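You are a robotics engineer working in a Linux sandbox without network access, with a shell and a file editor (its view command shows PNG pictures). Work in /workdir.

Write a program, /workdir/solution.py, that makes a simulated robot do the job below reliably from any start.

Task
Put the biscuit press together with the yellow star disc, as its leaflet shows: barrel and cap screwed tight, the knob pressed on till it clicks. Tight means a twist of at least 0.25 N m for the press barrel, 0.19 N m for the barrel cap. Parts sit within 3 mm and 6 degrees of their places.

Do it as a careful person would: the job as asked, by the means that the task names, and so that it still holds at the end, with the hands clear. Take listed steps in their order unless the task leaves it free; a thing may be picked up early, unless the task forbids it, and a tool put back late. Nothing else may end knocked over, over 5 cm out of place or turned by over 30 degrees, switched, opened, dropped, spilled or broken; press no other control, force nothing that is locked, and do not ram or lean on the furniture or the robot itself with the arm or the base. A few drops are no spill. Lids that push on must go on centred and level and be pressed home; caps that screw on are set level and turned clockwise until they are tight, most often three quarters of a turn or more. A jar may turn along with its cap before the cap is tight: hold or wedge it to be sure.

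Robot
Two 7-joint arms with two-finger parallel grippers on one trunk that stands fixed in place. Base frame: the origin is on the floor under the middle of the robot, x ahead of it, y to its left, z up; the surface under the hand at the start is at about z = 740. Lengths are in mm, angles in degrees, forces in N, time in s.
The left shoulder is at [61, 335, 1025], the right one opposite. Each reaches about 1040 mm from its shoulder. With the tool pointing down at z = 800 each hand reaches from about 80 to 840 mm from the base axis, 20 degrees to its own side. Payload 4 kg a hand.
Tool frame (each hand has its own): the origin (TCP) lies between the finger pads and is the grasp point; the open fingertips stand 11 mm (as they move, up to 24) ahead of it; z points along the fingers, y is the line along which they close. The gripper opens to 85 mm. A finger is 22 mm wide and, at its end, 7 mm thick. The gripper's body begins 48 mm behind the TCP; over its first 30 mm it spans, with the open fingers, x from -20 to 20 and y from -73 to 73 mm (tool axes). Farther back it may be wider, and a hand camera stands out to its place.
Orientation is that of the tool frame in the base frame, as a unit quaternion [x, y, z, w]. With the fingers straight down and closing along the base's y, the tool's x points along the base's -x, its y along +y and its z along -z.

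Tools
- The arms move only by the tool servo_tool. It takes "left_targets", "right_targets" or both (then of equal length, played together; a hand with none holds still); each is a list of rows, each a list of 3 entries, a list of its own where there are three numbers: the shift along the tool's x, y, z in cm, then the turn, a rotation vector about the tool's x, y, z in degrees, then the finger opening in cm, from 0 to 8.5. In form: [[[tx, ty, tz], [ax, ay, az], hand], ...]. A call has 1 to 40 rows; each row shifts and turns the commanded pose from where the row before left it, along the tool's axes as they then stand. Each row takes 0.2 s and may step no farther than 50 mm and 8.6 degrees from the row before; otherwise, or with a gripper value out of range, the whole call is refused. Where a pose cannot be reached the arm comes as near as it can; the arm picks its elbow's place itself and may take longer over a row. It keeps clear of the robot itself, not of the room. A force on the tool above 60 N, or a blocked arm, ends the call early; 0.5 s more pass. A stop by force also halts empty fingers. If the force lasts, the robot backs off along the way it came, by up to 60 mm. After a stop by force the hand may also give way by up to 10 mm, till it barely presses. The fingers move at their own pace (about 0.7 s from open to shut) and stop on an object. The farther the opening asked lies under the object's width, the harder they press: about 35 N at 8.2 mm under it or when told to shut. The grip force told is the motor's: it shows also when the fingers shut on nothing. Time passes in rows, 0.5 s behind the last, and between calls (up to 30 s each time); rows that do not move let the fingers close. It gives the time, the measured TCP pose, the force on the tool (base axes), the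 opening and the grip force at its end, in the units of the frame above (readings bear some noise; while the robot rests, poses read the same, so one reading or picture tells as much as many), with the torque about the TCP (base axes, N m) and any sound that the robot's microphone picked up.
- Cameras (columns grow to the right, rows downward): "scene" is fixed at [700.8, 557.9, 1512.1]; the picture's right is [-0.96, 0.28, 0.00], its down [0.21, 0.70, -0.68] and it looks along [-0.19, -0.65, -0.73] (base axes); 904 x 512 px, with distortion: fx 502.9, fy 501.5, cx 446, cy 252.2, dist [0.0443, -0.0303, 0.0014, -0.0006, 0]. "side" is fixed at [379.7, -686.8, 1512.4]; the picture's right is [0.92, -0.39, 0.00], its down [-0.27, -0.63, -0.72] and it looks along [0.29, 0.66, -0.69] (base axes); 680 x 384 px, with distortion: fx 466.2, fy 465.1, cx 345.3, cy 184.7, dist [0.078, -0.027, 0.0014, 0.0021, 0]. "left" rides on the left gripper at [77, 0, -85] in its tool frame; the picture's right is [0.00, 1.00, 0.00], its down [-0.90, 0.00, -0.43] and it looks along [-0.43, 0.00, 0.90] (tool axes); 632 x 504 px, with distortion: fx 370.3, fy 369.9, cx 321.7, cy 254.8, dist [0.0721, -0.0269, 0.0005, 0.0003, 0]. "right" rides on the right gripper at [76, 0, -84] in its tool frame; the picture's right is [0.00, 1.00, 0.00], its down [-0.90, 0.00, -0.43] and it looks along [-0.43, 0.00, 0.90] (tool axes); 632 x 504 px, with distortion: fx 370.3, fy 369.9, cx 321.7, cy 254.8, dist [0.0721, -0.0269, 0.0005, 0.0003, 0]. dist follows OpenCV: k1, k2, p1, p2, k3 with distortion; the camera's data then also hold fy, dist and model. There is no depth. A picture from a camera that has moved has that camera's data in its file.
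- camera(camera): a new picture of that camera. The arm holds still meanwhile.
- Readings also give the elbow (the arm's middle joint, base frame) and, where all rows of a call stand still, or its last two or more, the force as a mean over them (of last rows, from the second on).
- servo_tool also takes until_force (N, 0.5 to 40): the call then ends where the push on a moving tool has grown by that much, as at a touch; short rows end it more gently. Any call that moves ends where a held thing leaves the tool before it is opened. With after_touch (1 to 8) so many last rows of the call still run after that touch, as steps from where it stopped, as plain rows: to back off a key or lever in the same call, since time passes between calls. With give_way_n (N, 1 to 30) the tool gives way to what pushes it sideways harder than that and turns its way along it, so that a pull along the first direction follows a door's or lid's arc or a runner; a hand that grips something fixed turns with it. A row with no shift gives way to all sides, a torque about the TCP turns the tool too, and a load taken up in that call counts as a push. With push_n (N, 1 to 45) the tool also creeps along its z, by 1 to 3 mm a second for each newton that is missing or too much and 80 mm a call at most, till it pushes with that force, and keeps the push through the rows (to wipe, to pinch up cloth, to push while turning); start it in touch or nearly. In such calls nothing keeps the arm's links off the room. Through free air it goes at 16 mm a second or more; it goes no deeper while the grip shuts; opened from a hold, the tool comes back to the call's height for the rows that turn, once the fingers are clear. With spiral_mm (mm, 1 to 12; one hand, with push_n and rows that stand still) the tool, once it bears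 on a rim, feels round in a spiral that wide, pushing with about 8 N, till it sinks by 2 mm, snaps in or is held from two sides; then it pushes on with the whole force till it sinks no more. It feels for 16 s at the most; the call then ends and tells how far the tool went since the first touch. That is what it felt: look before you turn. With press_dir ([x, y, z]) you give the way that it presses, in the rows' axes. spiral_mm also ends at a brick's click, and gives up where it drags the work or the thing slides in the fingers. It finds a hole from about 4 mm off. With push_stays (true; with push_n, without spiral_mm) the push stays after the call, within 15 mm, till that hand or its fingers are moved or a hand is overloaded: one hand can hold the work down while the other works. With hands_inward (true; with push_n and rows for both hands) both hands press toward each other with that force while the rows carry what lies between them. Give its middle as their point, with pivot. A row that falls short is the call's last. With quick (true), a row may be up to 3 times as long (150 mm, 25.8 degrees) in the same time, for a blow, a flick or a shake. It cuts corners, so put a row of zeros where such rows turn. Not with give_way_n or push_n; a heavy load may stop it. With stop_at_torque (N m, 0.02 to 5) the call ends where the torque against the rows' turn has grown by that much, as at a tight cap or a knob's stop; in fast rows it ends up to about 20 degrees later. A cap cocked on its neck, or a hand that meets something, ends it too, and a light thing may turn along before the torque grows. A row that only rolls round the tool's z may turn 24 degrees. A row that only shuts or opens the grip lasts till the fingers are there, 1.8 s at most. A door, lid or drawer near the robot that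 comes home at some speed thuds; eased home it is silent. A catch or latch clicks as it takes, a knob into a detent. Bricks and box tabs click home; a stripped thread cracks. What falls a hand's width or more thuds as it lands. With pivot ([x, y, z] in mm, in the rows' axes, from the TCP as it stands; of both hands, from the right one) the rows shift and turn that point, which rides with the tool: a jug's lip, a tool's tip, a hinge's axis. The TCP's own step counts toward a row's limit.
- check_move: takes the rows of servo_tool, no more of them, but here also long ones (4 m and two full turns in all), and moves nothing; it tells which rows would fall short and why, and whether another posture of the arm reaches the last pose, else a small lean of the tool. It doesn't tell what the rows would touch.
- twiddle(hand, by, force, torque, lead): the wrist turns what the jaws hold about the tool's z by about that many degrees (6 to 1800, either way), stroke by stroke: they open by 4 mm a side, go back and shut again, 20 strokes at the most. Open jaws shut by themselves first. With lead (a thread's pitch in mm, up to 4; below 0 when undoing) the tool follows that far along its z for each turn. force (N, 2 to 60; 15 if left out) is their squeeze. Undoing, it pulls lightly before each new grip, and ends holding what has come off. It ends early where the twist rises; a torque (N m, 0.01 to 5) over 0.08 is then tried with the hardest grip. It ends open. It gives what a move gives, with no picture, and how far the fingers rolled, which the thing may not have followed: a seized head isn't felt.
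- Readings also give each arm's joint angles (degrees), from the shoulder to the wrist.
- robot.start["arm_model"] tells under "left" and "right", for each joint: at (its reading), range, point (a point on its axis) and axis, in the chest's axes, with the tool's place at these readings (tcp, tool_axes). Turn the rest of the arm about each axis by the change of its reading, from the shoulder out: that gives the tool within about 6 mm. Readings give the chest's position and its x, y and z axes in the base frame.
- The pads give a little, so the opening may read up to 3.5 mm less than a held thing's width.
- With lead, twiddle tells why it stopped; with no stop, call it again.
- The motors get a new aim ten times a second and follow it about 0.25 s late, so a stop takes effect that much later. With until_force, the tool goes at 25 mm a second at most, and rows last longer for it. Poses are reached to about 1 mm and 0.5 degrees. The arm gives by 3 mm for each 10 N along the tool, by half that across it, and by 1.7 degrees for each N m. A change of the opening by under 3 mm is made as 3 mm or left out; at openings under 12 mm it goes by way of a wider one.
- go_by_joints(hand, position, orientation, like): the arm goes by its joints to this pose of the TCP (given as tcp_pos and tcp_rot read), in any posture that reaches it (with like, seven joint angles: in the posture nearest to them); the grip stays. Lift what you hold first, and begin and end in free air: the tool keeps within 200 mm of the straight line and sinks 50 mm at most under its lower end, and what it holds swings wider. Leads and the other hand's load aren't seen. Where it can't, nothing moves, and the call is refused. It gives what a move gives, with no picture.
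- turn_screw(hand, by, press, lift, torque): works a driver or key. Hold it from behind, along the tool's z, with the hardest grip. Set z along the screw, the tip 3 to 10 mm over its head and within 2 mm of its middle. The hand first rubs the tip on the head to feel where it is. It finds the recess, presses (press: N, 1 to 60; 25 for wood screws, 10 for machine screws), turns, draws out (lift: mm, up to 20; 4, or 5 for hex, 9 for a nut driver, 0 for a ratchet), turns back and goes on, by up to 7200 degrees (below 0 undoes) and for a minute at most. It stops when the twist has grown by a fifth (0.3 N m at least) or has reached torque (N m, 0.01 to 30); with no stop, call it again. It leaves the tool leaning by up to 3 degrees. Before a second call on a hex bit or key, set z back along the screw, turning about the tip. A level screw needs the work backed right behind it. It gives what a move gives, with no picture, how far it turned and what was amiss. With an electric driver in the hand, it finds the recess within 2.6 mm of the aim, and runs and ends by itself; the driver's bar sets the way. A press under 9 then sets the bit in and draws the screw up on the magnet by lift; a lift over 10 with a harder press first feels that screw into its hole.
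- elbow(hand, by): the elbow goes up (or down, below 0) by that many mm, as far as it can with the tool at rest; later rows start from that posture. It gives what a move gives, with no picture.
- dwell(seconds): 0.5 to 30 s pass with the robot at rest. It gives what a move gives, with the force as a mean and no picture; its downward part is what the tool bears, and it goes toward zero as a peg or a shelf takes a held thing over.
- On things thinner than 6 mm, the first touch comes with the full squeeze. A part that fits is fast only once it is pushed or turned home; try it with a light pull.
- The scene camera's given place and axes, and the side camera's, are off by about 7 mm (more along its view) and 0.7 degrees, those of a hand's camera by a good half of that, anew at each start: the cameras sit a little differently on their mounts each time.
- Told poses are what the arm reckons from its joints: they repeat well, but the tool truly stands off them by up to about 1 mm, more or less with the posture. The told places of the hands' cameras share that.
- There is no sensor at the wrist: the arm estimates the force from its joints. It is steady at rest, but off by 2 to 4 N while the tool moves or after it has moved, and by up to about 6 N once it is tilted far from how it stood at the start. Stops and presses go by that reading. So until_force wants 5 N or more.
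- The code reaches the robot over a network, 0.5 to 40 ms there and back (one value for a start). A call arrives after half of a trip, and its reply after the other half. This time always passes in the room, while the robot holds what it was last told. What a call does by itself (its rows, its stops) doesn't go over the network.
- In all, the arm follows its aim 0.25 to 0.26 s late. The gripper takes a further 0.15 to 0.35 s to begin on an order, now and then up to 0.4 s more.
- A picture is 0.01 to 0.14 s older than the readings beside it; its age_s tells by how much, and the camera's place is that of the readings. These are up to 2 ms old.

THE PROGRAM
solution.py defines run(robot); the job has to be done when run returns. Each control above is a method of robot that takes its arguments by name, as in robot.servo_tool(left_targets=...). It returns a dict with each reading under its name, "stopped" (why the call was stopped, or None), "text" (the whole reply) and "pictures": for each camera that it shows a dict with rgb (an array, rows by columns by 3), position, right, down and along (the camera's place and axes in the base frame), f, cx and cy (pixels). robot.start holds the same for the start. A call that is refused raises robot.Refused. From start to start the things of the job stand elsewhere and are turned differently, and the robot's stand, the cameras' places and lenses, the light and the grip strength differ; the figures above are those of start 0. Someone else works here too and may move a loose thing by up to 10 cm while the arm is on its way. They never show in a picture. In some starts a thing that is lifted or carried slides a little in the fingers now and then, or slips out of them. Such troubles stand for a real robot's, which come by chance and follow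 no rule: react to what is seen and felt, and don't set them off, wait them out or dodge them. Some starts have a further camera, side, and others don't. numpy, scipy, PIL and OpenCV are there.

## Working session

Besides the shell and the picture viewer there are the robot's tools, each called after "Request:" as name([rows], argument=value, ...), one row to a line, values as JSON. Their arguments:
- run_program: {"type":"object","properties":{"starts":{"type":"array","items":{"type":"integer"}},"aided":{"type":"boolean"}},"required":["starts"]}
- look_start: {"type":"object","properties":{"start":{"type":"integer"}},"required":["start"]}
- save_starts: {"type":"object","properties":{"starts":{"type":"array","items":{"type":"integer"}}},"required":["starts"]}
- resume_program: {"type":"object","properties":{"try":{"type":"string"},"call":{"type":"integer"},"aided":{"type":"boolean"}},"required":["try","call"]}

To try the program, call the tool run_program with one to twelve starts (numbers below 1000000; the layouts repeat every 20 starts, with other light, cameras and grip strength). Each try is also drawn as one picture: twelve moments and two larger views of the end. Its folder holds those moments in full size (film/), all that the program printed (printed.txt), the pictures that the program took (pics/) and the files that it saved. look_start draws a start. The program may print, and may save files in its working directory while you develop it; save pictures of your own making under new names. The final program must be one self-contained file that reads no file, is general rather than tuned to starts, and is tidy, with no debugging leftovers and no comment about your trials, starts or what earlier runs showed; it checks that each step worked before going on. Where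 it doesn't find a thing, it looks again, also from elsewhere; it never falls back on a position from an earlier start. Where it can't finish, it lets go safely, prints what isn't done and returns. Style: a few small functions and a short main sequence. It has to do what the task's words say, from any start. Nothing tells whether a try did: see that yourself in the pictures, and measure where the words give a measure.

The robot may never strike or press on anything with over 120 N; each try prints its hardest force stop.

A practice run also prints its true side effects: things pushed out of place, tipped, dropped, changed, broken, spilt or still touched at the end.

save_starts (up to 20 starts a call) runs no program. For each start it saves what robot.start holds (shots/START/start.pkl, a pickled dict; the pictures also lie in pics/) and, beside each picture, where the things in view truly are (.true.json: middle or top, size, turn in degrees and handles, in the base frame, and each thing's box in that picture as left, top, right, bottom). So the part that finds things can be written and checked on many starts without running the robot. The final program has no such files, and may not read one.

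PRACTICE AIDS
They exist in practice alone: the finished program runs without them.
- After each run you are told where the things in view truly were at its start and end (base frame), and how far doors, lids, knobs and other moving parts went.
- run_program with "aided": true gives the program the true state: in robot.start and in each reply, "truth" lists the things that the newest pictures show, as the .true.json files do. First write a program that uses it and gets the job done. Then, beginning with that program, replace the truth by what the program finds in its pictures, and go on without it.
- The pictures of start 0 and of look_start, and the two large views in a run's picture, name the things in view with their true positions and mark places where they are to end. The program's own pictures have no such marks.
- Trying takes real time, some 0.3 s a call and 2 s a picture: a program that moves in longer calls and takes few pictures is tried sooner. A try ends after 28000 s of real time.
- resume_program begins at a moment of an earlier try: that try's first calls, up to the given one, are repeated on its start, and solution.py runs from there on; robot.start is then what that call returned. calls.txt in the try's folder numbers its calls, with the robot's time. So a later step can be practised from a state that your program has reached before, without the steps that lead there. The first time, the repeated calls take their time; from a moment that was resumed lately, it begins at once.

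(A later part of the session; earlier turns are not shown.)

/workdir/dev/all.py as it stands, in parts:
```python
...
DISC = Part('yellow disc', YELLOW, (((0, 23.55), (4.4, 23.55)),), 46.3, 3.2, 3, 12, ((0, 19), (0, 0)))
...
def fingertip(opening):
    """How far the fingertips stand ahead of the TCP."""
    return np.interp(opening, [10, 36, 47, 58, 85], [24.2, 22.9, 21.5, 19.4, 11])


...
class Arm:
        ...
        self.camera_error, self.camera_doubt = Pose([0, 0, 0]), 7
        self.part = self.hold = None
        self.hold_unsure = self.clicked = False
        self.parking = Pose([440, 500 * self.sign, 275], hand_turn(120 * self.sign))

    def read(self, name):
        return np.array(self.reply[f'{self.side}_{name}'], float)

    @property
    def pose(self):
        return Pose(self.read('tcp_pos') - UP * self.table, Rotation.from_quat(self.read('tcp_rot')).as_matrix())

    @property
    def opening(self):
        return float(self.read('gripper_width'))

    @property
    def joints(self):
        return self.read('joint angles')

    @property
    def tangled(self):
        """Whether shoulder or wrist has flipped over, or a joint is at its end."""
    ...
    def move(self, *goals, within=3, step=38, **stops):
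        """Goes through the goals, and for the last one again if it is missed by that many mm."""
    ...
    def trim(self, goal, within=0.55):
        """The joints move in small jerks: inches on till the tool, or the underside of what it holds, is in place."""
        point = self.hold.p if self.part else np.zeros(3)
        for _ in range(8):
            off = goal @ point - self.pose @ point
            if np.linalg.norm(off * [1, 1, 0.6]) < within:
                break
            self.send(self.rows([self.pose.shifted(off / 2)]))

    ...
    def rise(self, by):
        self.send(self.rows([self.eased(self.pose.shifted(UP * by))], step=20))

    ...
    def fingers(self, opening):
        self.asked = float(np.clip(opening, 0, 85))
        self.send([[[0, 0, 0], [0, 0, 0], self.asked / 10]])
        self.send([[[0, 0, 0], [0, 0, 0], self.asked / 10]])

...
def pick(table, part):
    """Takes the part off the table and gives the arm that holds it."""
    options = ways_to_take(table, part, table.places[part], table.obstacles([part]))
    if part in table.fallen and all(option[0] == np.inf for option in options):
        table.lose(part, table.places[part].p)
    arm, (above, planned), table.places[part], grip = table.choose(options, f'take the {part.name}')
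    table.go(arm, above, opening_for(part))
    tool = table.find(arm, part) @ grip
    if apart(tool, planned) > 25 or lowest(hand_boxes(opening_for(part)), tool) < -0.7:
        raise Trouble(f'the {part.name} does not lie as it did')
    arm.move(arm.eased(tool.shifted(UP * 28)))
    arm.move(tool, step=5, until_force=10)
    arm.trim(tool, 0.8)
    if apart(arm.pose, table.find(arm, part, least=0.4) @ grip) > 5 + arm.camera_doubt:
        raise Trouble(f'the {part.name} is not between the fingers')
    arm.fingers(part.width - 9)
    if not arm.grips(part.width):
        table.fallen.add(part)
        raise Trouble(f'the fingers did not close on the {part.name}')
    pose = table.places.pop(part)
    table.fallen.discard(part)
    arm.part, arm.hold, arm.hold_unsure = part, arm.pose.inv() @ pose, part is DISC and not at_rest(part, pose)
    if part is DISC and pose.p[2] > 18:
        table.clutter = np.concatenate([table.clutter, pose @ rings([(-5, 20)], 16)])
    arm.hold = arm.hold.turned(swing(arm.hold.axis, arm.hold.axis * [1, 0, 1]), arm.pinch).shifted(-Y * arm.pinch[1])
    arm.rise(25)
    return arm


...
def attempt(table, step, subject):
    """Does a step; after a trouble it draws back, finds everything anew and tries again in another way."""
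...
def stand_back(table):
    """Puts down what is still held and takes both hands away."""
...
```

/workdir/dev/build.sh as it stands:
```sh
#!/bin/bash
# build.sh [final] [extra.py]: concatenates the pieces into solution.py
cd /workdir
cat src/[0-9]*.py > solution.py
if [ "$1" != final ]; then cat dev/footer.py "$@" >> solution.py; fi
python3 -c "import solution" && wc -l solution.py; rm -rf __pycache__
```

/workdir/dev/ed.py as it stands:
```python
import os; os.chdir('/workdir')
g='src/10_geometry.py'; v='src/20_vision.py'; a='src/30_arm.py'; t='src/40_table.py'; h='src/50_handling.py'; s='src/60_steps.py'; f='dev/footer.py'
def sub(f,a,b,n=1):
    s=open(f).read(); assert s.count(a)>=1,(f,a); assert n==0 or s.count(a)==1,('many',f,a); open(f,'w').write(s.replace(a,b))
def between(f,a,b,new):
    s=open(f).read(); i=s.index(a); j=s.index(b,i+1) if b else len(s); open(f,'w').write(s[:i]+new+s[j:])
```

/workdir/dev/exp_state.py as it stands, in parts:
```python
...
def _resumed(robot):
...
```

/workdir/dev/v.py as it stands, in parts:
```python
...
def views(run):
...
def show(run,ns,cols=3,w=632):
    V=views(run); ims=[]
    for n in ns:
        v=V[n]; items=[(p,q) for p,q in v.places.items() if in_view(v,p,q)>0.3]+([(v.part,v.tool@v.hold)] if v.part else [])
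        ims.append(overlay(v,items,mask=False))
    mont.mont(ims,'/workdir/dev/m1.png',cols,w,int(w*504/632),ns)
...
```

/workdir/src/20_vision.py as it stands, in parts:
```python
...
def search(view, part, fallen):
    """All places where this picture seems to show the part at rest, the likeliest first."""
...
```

Request:
resume_program(try="067_start438", call=75, aided=true)

```text
start 438: the program ran to its end; ended at 300 s after 119 calls; force stops 0; side effects: none; picture: runs/072_start438/film.png
truly, at the start (base frame, mm): biscuit press foot middle [638.0, -70.0, 752.0], turned -174.0 degrees; yellow star disc middle [589.0, -243.0, 761.0], turned 83.0 degrees; press plunger middle [460.0, 161.0, 813.0], turned 159.0 degrees; press barrel middle [525.0, -57.0, 763.0], turned -86.0 degrees; barrel cap middle [711.0, 222.0, 750.0], turned -59.0 degrees; plunger knob middle [514.0, 66.0, 754.0], turned -58.0 degrees; pink flower disc middle [511.0, -234.0, 761.0], turned 83.0 degrees; disc rest middle [589.0, -243.0, 749.0], turned 173.0 degrees; green clover disc middle [666.0, -253.0, 761.0], turned 83.0 degrees; pressing block middle [530.0, 385.0, 752.0], turned 90.0 degrees; pressing block middle [620.0, 385.0, 752.0], turned 90.0 degrees; biscuit press leaflet middle [892.0, -260.0, 873.0], turned -90.0 degrees
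truly, at the end (base frame, mm): biscuit press foot middle [400.0, 5.0, 752.0], turned -160.0 degrees; yellow star disc middle [400.0, 5.0, 754.0], turned 111.0 degrees; press plunger middle [460.0, 161.0, 813.0], turned 159.0 degrees; press barrel middle [525.0, -57.0, 763.0], turned -86.0 degrees; barrel cap middle [711.0, 222.0, 750.0], turned -59.0 degrees; plunger knob middle [514.0, 66.0, 754.0], turned -58.0 degrees; strainer plate middle [540.0, 490.0, 748.0], turned 90.0 degrees; pressing block middle [530.0, 385.0, 752.0], turned 90.0 degrees; pressing block middle [620.0, 385.0, 752.0], turned 90.0 degrees; pink flower disc middle [516.0, -237.0, 761.0], turned 84.0 degrees; disc rest middle [593.0, -245.0, 749.0], turned 174.0 degrees; green clover disc middle [670.0, -254.0, 761.0], turned 83.0 degrees
Trouble: the yellow disc does not lie as it did.
Trouble: the yellow disc is not between the fingers.
Trouble: the yellow disc is no longer where it was.
Trouble: the yellow disc is not seen where it was.
t=300 calls=119 views=21 cpu=12
```

```bash
cd /workdir; cut -c1-210 runs/071_start437/log.txt | head -60
```

```text
   0.0 c0  view 0 left
   0.0 c0  view 1 right
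   0.0 c0  > fit_part yellow disc
   0.0 c0    > place_foot 
   0.0 c0    > insert yellow disc
   0.0 c0      > pick yellow disc
   0.0 c1        = choose take the yellow disc price 7 of 228/504
 180.5 c2        . R servo 7  [ 552.1 -275.9   94.6] yaw -170 lean 8.1 w 62.8 F [0.9, -0.7, -0.6] J [ 9 43  4 84 -2 61  6] ez 592 
 180.5 c3        view 2 right
 180.5 c3        = see yellow disc [ 573.8 -242.8    5.6] score 0.99 share 1.00 err [-1.9 -0.2 -0.3] true [576.0, -242.0, 748.0] tilt 15 yaw 62.0
 180.5 c3        TROUBLE in pick the yellow disc does not lie as it did
 180.5 c3  > withdraw 
 182.1 c4    . R servo 1  [ 552.3 -275.9   94.8] yaw -170 lean 7.9 w 76.8 F [1.0, -0.7, -0.6] J [ 9 43  4 84 -2 61  6] ez 592 
 182.8 c5    . R servo 1  [ 552.2 -275.9   94.8] yaw -170 lean 7.9 w 76.8 F [1.0, -0.7, -0.6] J [ 9 43  4 84 -2 61  6] ez 592 
 184.4 c6    . R servo 5  [ 560.4 -274.8  159.5] yaw -170 lean 7.9 w 76.8 F [0.0, 1.9, -1.1] J [ 9 39  4 78 -2 71  5] ez 610 
 184.4 c6  > fit_part yellow disc
 184.4 c6    > place_foot 
 184.4 c6    > insert yellow disc
 184.4 c6      > pick yellow disc
 184.4 c7        = choose take the yellow disc price 10 of 206/2016
 187.9 c8        . R servo 10  [ 575.6 -239.9   76.3] yaw -110 lean 7.5 w 62.8 F [0.7, 0.7, 0.4] J [ 8 47 -9 82 14 58 48] ez 574 
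 187.9 c9        view 3 right
 187.9 c9        = see yellow disc [ 574.  -242.5    5.6] score 0.99 share 1.00 err [-1.7  0.1 -0.3] true [576.0, -242.0, 748.0] tilt 15 yaw 62.0
 189.0 c10        . R servo 2  [ 575.  -240.3   50.1] yaw -110 lean 7.9 w 62.8 F [-0.6, -0.2, -0.3] J [ 8 49 -8 82 14 56 47] ez 561 
 190.9 c11        . R servo 7 {'until_force': 10} [ 576.5 -240.1   25.1] yaw -110 lean 7.9 w 63.6 F [-2.1, 1.0, 8.9] J [ 8 52 -8 83 15 53 46] ez 548 
 191.8 c12        . R servo 2 {'until_force': 10} [ 575.5 -239.9   24.7] yaw -110 lean 7.9 w 64.0 F [-2.0, 1.0, 13.7] J [ 8 52 -8 83 15 53 46] ez 547 
 192.8 c13        . R servo 2  [ 575.  -239.7   24.3] yaw -110 lean 7.9 w 64.4 F [-2.9, 1.0, 15.6] J [ 8 52 -8 83 15 53 46] ez 547 
 193.7 c14        . R servo 2  [ 574.6 -239.6   23.6] yaw -110 lean 8.2 w 64.7 F [-4.3, -0.1, 17.8] J [ 8 52 -8 82 15 53 46] ez 546 
 194.7 c15        . R servo 2  [ 574.2 -239.5   23.3] yaw -110 lean 8.1 w 65.1 F [-5.2, 1.0, 19.5] J [ 8 52 -8 82 15 53 47] ez 546 
 195.6 c16        . R servo 2  [ 575.2 -239.5   23.7] yaw -110 lean 8.1 w 65.1 F [-5.2, 0.9, 18.9] J [ 8 52 -8 82 15 54 47] ez 545 
 196.6 c17        . R servo 2  [ 575.9 -239.7   23.5] yaw -110 lean 8.2 w 65.1 F [-5.2, 1.2, 20.8] J [ 8 52 -8 82 15 54 47] ez 544 
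 198.0 c18        . R servo 2  [ 574.6 -239.5   23.1] yaw -110 lean 7.8 w 65.9 F [-5.9, 1.9, 20.9] J [ 8 52 -9 82 15 53 47] ez 545 
 198.9 c19        . R servo 2  [ 575.4 -239.8   23.2] yaw -110 lean 7.9 w 66.3 F [-5.4, 0.6, 23.4] J [ 8 52 -9 82 14 53 47] ez 545 
 199.9 c20        . R servo 2  [ 575.4 -239.8   23.2] yaw -110 lean 7.8 w 66.3 F [-5.3, 0.7, 23.2] J [ 8 52 -9 82 14 53 47] ez 545 
 199.9 c21        view 4 right
 199.9 c21        = see yellow disc [ 575.7 -240.6    5.7] score 0.98 share 1.00 err [-1.   0.8 -0.2] true [577.0, -241.0, 748.0] tilt 14 yaw 61.0
 201.4 c22        . R servo 1  [ 583.7 -241.5   29.7] yaw -110 lean 7.5 w 45.2 F [3.3, 0.9, 31.3] J [ 8 51 -8 82 15 53 46] ez 548 
 202.6 c23        . R servo 1  [ 583.6 -241.5   29.6] yaw -110 lean 7.1 w 45.2 F [5.0, -0.6, 31.8] J [ 8 51 -8 82 15 53 47] ez 549 
 203.7 c24        . R servo 3  [ 576.7 -242.5   34.9] yaw -110 lean 7.5 w 37.1 F [0.1, 1.1, -0.4] J [ 8 50 -8 83 15 53 46] ez 555 stopped in row 3 (right hand): the held thing left the tool; the commanded pose 
 203.7 c24        TROUBLE in pick the yellow disc slipped out of the fingers
 203.7 c24  > withdraw 
 203.7 c24    = lose LOST yellow disc [ 575.6 -244.3    0. ]
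 204.6 c25    . R servo 1  [ 576.6 -242.6   34.8] yaw -110 lean 7.5 w 51.1 F [0.9, 0.9, 0.3] J [ 8 50 -8 83 15 53 46] ez 555 
 205.4 c26    . R servo 1  [ 576.5 -242.6   34.7] yaw -110 lean 7.5 w 51.1 F [0.9, 1.0, 0.2] J [ 8 50 -8 83 15 53 46] ez 555 
 206.9 c27    . R servo 5  [ 580.6 -234.8   99.3] yaw -110 lean 7.6 w 51.1 F [1.5, 0.1, -1.3] J [ 8 45 -9 79 14 62 47] ez 582 
 206.9 c27  > survey 
 206.9 c28    = choose look over the table price 2 of 69/69
 209.0 c29    . R servo 7  [ 599.6 -225.5  300.4] yaw -140 lean 0.2 w 85.0 F [1.6, 2.3, 0.4] J [ 8 34 -6 60  3 86 27] ez 633 
 209.0 c30    view 5 right
 209.0 c31    = choose look over the table price 4 of 65/65
 212.9 c32    . R servo 15  [ 644.4 -265.7  299.9] yaw 120 lean 0.1 w 85.0 F [0.3, 0.7, 0.0] J [ 13  40  16  49 -10  91 -61] ez 604 
 212.9 c33    view 6 right
 212.9 c33  = survey plunger [615.9 -63.7   0. ] ax [0. 0. 1.]; cap [539.7  40.7   0. ] ax [0. 0. 1.]; barrel [ 547.1 -115.3   23.4] ax [-0.9  0.3  0. ]; knob [537.1 117.7   0. ] ax [0. 0. 1.]; foot [399.1  18.
 212.9 c33  > fit_part yellow disc
 212.9 c33    > place_foot 
 212.9 c33    > insert yellow disc
 212.9 c33      > pick yellow disc
 212.9 c34        = choose take the yellow disc price 50 of 278/1008
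 216.3 c35        . R servo 8  [ 565.8 -239.2   76. ] yaw 70 lean 0.4 w 63.2 F [1.2, -0.7, -1.2] J [  25   44   24   90  -22   51 -102] ez 587 
 216.3 c36        view 7 right
```

```bash
cd /workdir; cat > dev/t30.py <<'E'
import re,glob,numpy as np
R=[]
for f in sorted(glob.glob('/workdir/runs/0[4-7]*/log.txt')):
    L=open(f).read().split('\n')
    for i,l in enumerate(L):
        if '> pick' in l:
            k=i+1; F0=None; F1=None; on=False
            while k<len(L) and '> ' not in L[k][:50] and 'TROUBLE' not in L[k]:
                m=re.search(r' F \[([^\]]*)\]',L[k])
                if m:
                    F=np.array(m[1].split(','),float)
                    if "until_force" in L[k]: on=True
                    if on: F1=F
                    else: F0=F
                elif on and 'view' in L[k]:
                    if F0 is not None:
                        nxt=next((x for x in L[k:k+8] if 'TROUBLE' in x),'')
                        R.append((F1[2]-F0[2],f.split('/')[-2],L[k][:13],l.split('pick')[1],nxt[20:].strip()[:80]))
                    break
                k+=1
R.sort(reverse=True); print(len(R))
for r in R[:25]: print('%.1f'%r[0],*r[1:])
E
python3 dev/t30.py
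```

```text
884
29.3 043_start136  437.6 c275    yellow disc 
23.8 043_start132  205.1 c135    yellow disc 
23.5 071_start437  199.9 c21     yellow disc OUBLE in pick the yellow disc slipped out of the fingers
13.2 043_start133  192.1 c131    yellow disc 
12.0 043_start135  179.4 c123    yellow disc 
11.5 072_start438  168.4 c21     yellow disc OUBLE in pick the yellow disc is not between the fingers
4.6 049_start164  722.9 c445    cap 
4.5 046_start144  364.2 c210    plunger 
4.3 046_start144   77.1 c37     foot 
4.1 044_start138  701.3 c424    cap 
3.7 069_start437  133.2 c74     yellow disc 
3.5 046_start144  401.8 c239    cap 
3.5 043_start133   90.5 c51     foot 
3.4 060_start186  225.5 c134    barrel 
3.3 046_start154  786.1 c440    knob 
3.3 045_start131  492.3 c301    plunger ROUBLE in pick the plunger is not between the fingers
3.2 045_start135  512.4 c303    plunger 
3.1 070_start441  138.1 c73     yellow disc 
3.1 045_start141  814.0 c456    knob 
3.0 049_start166  259.4 c160    barrel 
3.0 044_start136  876.8 c517    knob 
2.9 043_start137  259.9 c168    barrel 
2.9 043_start131   91.0 c54     foot 
2.8 057_start167  454.6 c110    yellow disc 
2.8 045_start142  265.5 c166    barrel 
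```

```bash
cd /workdir/dev; export OMP_NUM_THREADS=1; python3 - <<'E'
from v import *
for e in pickle.load(open('/workdir/runs/071_start437/views.pkl','rb')):
    print(e['n'],e['call'],[(t['name'][:9],t['centre'],t['tilt']) for t in e['truth'] if 'disc' in t['name']])
show('071_start437',[3,4,5,7,8,9])
E
```

```text
0 0 []
1 0 []
2 3 [('yellow st', [576.0, -242.0, 748.0], 15), ('disc rest', [551.0, -277.0, 749.0], 0), ('green clo', [618.0, -318.0, 761.0], 0), ('pink flow', [485.0, -237.0, 761.0], 0)]
3 9 [('yellow st', [576.0, -242.0, 748.0], 15), ('disc rest', [551.0, -277.0, 749.0], 0), ('green clo', [618.0, -318.0, 761.0], 0), ('pink flow', [485.0, -237.0, 761.0], 0)]
4 21 [('yellow st', [577.0, -241.0, 748.0], 14), ('disc rest', [552.0, -277.0, 750.0], 2), ('green clo', [619.0, -317.0, 762.0], 2), ('pink flow', [485.0, -236.0, 762.0], 2)]
5 30 [('yellow st', [570.0, -237.0, 742.0], 0), ('green clo', [607.0, -326.0, 759.0], 17), ('disc rest', [547.0, -308.0, 749.0], 0), ('pink flow', [470.0, -223.0, 749.0], 17)]
6 33 [('yellow st', [570.0, -237.0, 742.0], 0), ('green clo', [607.0, -326.0, 759.0], 17), ('disc rest', [547.0, -308.0, 749.0], 0), ('pink flow', [470.0, -223.0, 749.0], 17)]
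7 36 [('yellow st', [570.0, -237.0, 742.0], 0), ('disc rest', [547.0, -308.0, 749.0], 0), ('green clo', [607.0, -326.0, 759.0], 17), ('pink flow', [470.0, -223.0, 749.0], 17)]
8 39 [('yellow st', [570.0, -237.0, 742.0], 0), ('disc rest', [547.0, -308.0, 749.0], 0), ('green clo', [607.0, -326.0, 759.0], 17), ('pink flow', [470.0, -223.0, 749.0], 17)]
9 45 [('yellow st', [401.0, 180.0, 770.0], 1), ('pink flow', [470.0, -223.0, 749.0], 17)]
10 53 [('yellow st', [402.0, 180.0, 742.0], 0), ('pink flow', [470.0, -223.0, 749.0], 17)]
11 56 [('yellow st', [402.0, 180.0, 742.0], 0), ('pink flow', [470.0, -223.0, 749.0], 17)]
12 63 [('yellow st', [468.0, 16.0, 791.0], 0), ('pink flow', [470.0, -223.0, 749.0], 17), ('disc rest', [547.0, -308.0, 749.0], 0), ('green clo', [607.0, -326.0, 759.0], 17)]
13 73 [('yellow st', [401.0, 14.0, 754.0], 0), ('pink flow', [470.0, -223.0, 749.0], 17), ('disc rest', [547.0, -308.0, 749.0], 0), ('green clo', [607.0, -326.0, 759.0], 17)]
```

View /workdir/dev/m1.png

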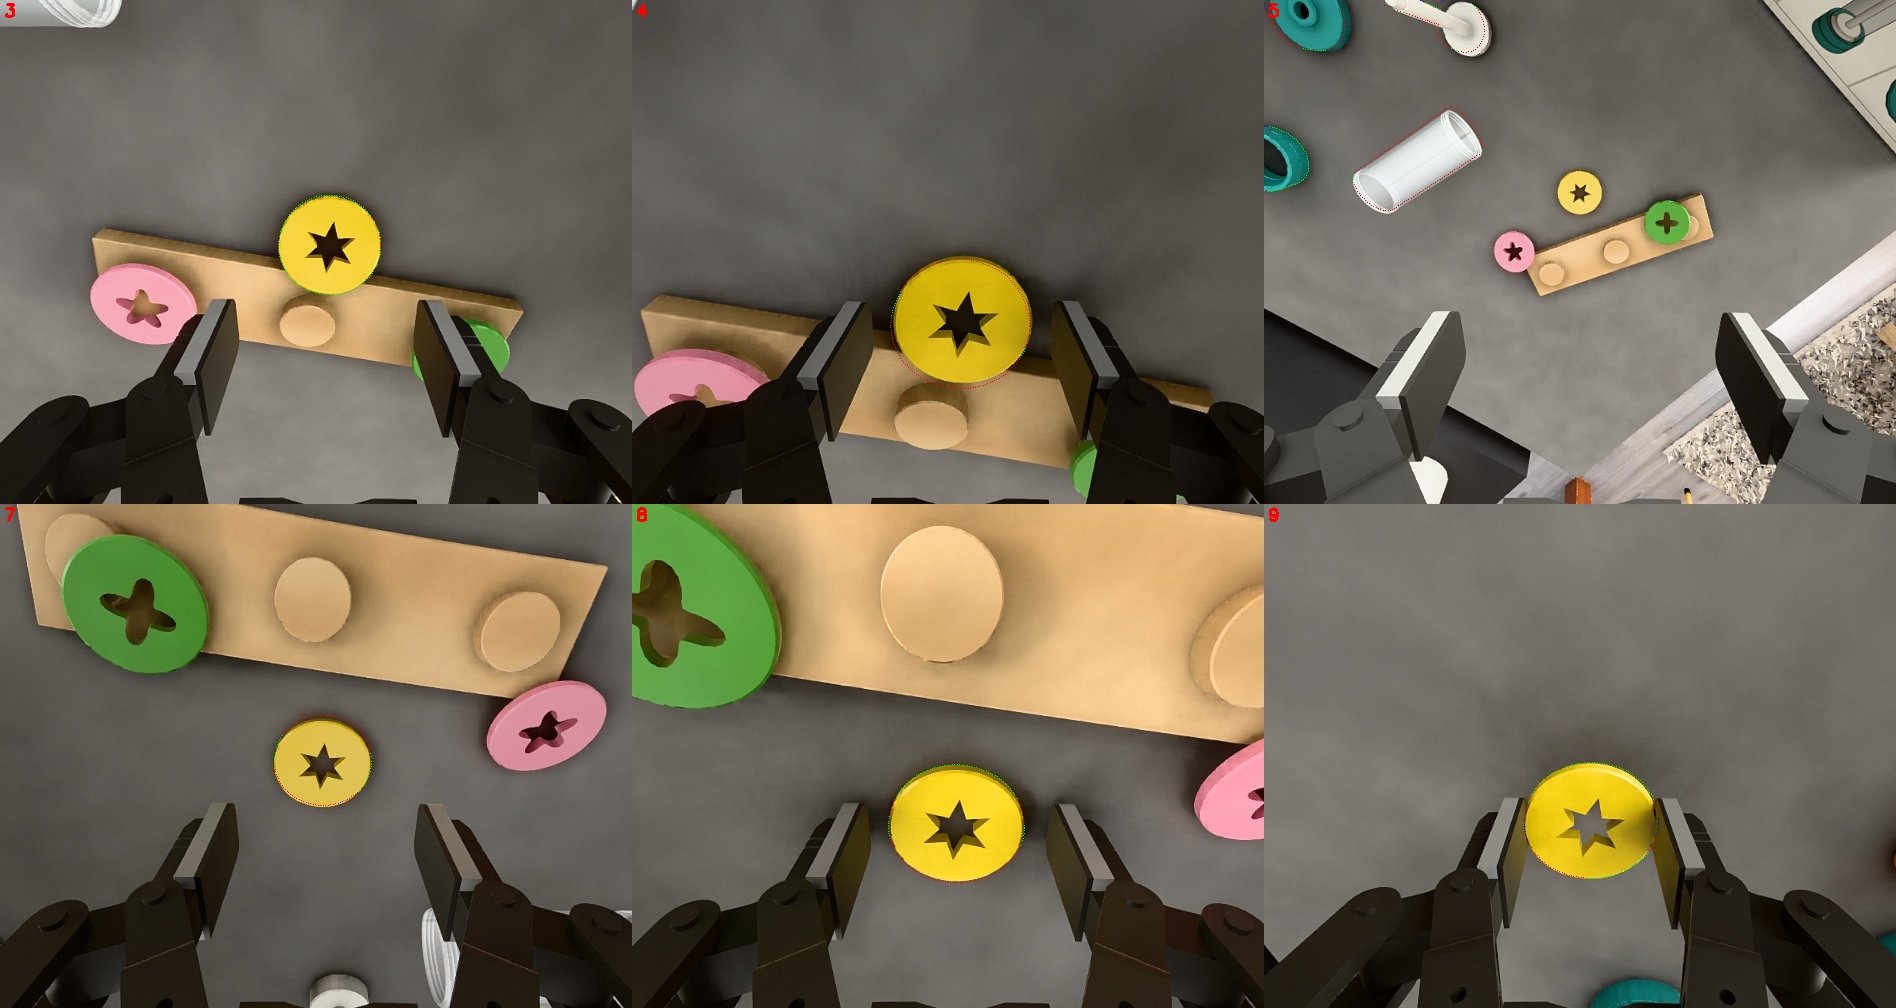

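```bash
cd /workdir/dev; export OMP_NUM_THREADS=1; python3 - <<'E'
from ed import *
sub(a,'''    @property
    def tangled(self):''','''    @property
    def bears(self):
        """The upward force on the tool."""
        return self.read('wrist_force')[2]

    @property
    def tangled(self):''')
sub(a,'''        point = self.hold.p if self.part else np.zeros(3)
''','''        point, before = self.hold.p if self.part else np.zeros(3), self.bears
''')
sub(a,'''            if np.linalg.norm(off * [1, 1, 0.6]) < within:
''','''            if np.linalg.norm(off * [1, 1, 0.6]) < within or self.bears > before + 7:
''')
sub(h,'''    arm.move(tool, step=5, until_force=10)
    arm.trim(tool, 0.8)
''','''    free = arm.bears
    arm.move(tool, step=5, until_force=10)
    arm.trim(tool, 0.8)
''')
sub(h,'''    arm.fingers(part.width - 9)
''','''    if arm.bears > free + 7:  # a finger has landed on something, and would reach farther as it closes
        arm.rise(0.3 * (arm.bears - free) + fingertip(part.width) - fingertip(arm.opening))
    arm.fingers(part.width - 9)
''')
E
cat > exp_a.py <<'E'
def _run(robot):
    table=_resumed(robot)
    table.fallen.add(DISC)
    attempt(table,fit_part,DISC)
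    stand_back(table)
E
cd ..; dev/build.sh dev/exp_state.py dev/exp_a.py
```

```text
1611 solution.py
```

Request:
resume_program(try="067_start437", call=108, aided=true)

```text
start 437: the program ran to its end; ended at 268 s after 64 calls; force stops 0; side effects: none; picture: runs/073_start437/film.png
truly, at the start (base frame, mm): biscuit press foot middle [715.0, -80.0, 752.0], turned -99.0 degrees; yellow star disc middle [551.0, -277.0, 761.0], turned 59.0 degrees; press plunger middle [620.0, -69.0, 813.0], turned 171.0 degrees; press barrel middle [496.0, -96.0, 763.0], turned -19.0 degrees; barrel cap middle [544.0, 38.0, 750.0], turned -70.0 degrees; plunger knob middle [542.0, 117.0, 754.0], turned -43.0 degrees; pink flower disc middle [485.0, -237.0, 761.0], turned 59.0 degrees; disc rest middle [551.0, -277.0, 749.0], turned 149.0 degrees; pressing block middle [530.0, 385.0, 752.0], turned 90.0 degrees; green clover disc middle [618.0, -318.0, 761.0], turned 59.0 degrees; pressing block middle [620.0, 385.0, 752.0], turned 90.0 degrees; thrust collar middle [705.0, 385.0, 744.0], turned 90.0 degrees; strainer plate middle [540.0, 490.0, 748.0], turned 90.0 degrees; pressing plate middle [660.0, 490.0, 753.0], turned 90.0 degrees
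truly, at the end (base frame, mm): biscuit press foot middle [396.0, 22.0, 752.0], turned 39.0 degrees; yellow star disc middle [397.0, 21.0, 754.0], turned -39.0 degrees; press plunger middle [620.0, -69.0, 813.0], turned 171.0 degrees; press barrel middle [496.0, -96.0, 763.0], turned -19.0 degrees; barrel cap middle [544.0, 38.0, 750.0], turned -70.0 degrees; plunger knob middle [542.0, 117.0, 754.0], turned -43.0 degrees; strainer plate middle [540.0, 490.0, 748.0], turned 90.0 degrees; pressing block middle [530.0, 385.0, 752.0], turned 90.0 degrees; pressing block middle [620.0, 385.0, 752.0], turned 90.0 degrees; pressing plate middle [660.0, 490.0, 753.0], turned 90.0 degrees; green clover disc middle [626.0, -318.0, 761.0], turned 59.0 degrees; disc rest middle [559.0, -277.0, 749.0], turned 149.0 degrees; pink flower disc middle [493.0, -236.0, 761.0], turned 59.0 degrees
Trouble: the yellow disc does not lie as it did.
Trouble: the right arm was stopped: stopped in row 7 (right hand): the force on the tool changed by as much as was asked; the commanded pose now lies on the row's line, as far along as the tool got.
t=268 calls=64 views=11 cpu=5
```

Request:
resume_program(try="067_start438", call=75, aided=true)

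```text
start 438: the program ran to its end; ended at 212 s after 51 calls; force stops 0; side effects: none; picture: runs/074_start438/film.png
truly, at the start (base frame, mm): biscuit press foot middle [638.0, -70.0, 752.0], turned -174.0 degrees; yellow star disc middle [589.0, -243.0, 761.0], turned 83.0 degrees; press plunger middle [460.0, 161.0, 813.0], turned 159.0 degrees; press barrel middle [525.0, -57.0, 763.0], turned -86.0 degrees; barrel cap middle [711.0, 222.0, 750.0], turned -59.0 degrees; plunger knob middle [514.0, 66.0, 754.0], turned -58.0 degrees; pink flower disc middle [511.0, -234.0, 761.0], turned 83.0 degrees; disc rest middle [589.0, -243.0, 749.0], turned 173.0 degrees; green clover disc middle [666.0, -253.0, 761.0], turned 83.0 degrees; pressing block middle [530.0, 385.0, 752.0], turned 90.0 degrees; pressing block middle [620.0, 385.0, 752.0], turned 90.0 degrees; biscuit press leaflet middle [892.0, -260.0, 873.0], turned -90.0 degrees
truly, at the end (base frame, mm): biscuit press foot middle [398.0, -2.0, 752.0], turned -168.0 degrees; yellow star disc middle [398.0, -2.0, 754.0], turned 101.0 degrees; press plunger middle [460.0, 161.0, 813.0], turned 159.0 degrees; press barrel middle [525.0, -57.0, 763.0], turned -86.0 degrees; barrel cap middle [711.0, 222.0, 750.0], turned -59.0 degrees; plunger knob middle [514.0, 66.0, 754.0], turned -58.0 degrees; strainer plate middle [540.0, 490.0, 748.0], turned 90.0 degrees; pressing block middle [530.0, 385.0, 752.0], turned 90.0 degrees; pressing block middle [620.0, 385.0, 752.0], turned 90.0 degrees; pink flower disc middle [514.0, -231.0, 761.0], turned 83.0 degrees; disc rest middle [591.0, -240.0, 749.0], turned 173.0 degrees; green clover disc middle [668.0, -251.0, 761.0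], turned 83.0 degrees
Trouble: the yellow disc does not lie as it did.
Trouble: the yellow disc is not between the fingers.
t=212 calls=51 views=9 cpu=4
```

```bash
cd /workdir; dev/build.sh final; rm -rf /tmp/src_075; cp -r src /tmp/src_075; cp solution.py /tmp/final_075.py; awk 'length>120' solution.py | wc -l; python3 -m pyflakes solution.py 2>&1 | head; grep -n "truth\|open(\|pickle\|start [0-9]" solution.py
```

```text
1501 solution.py
0
python3.13: No module named pyflakes
```

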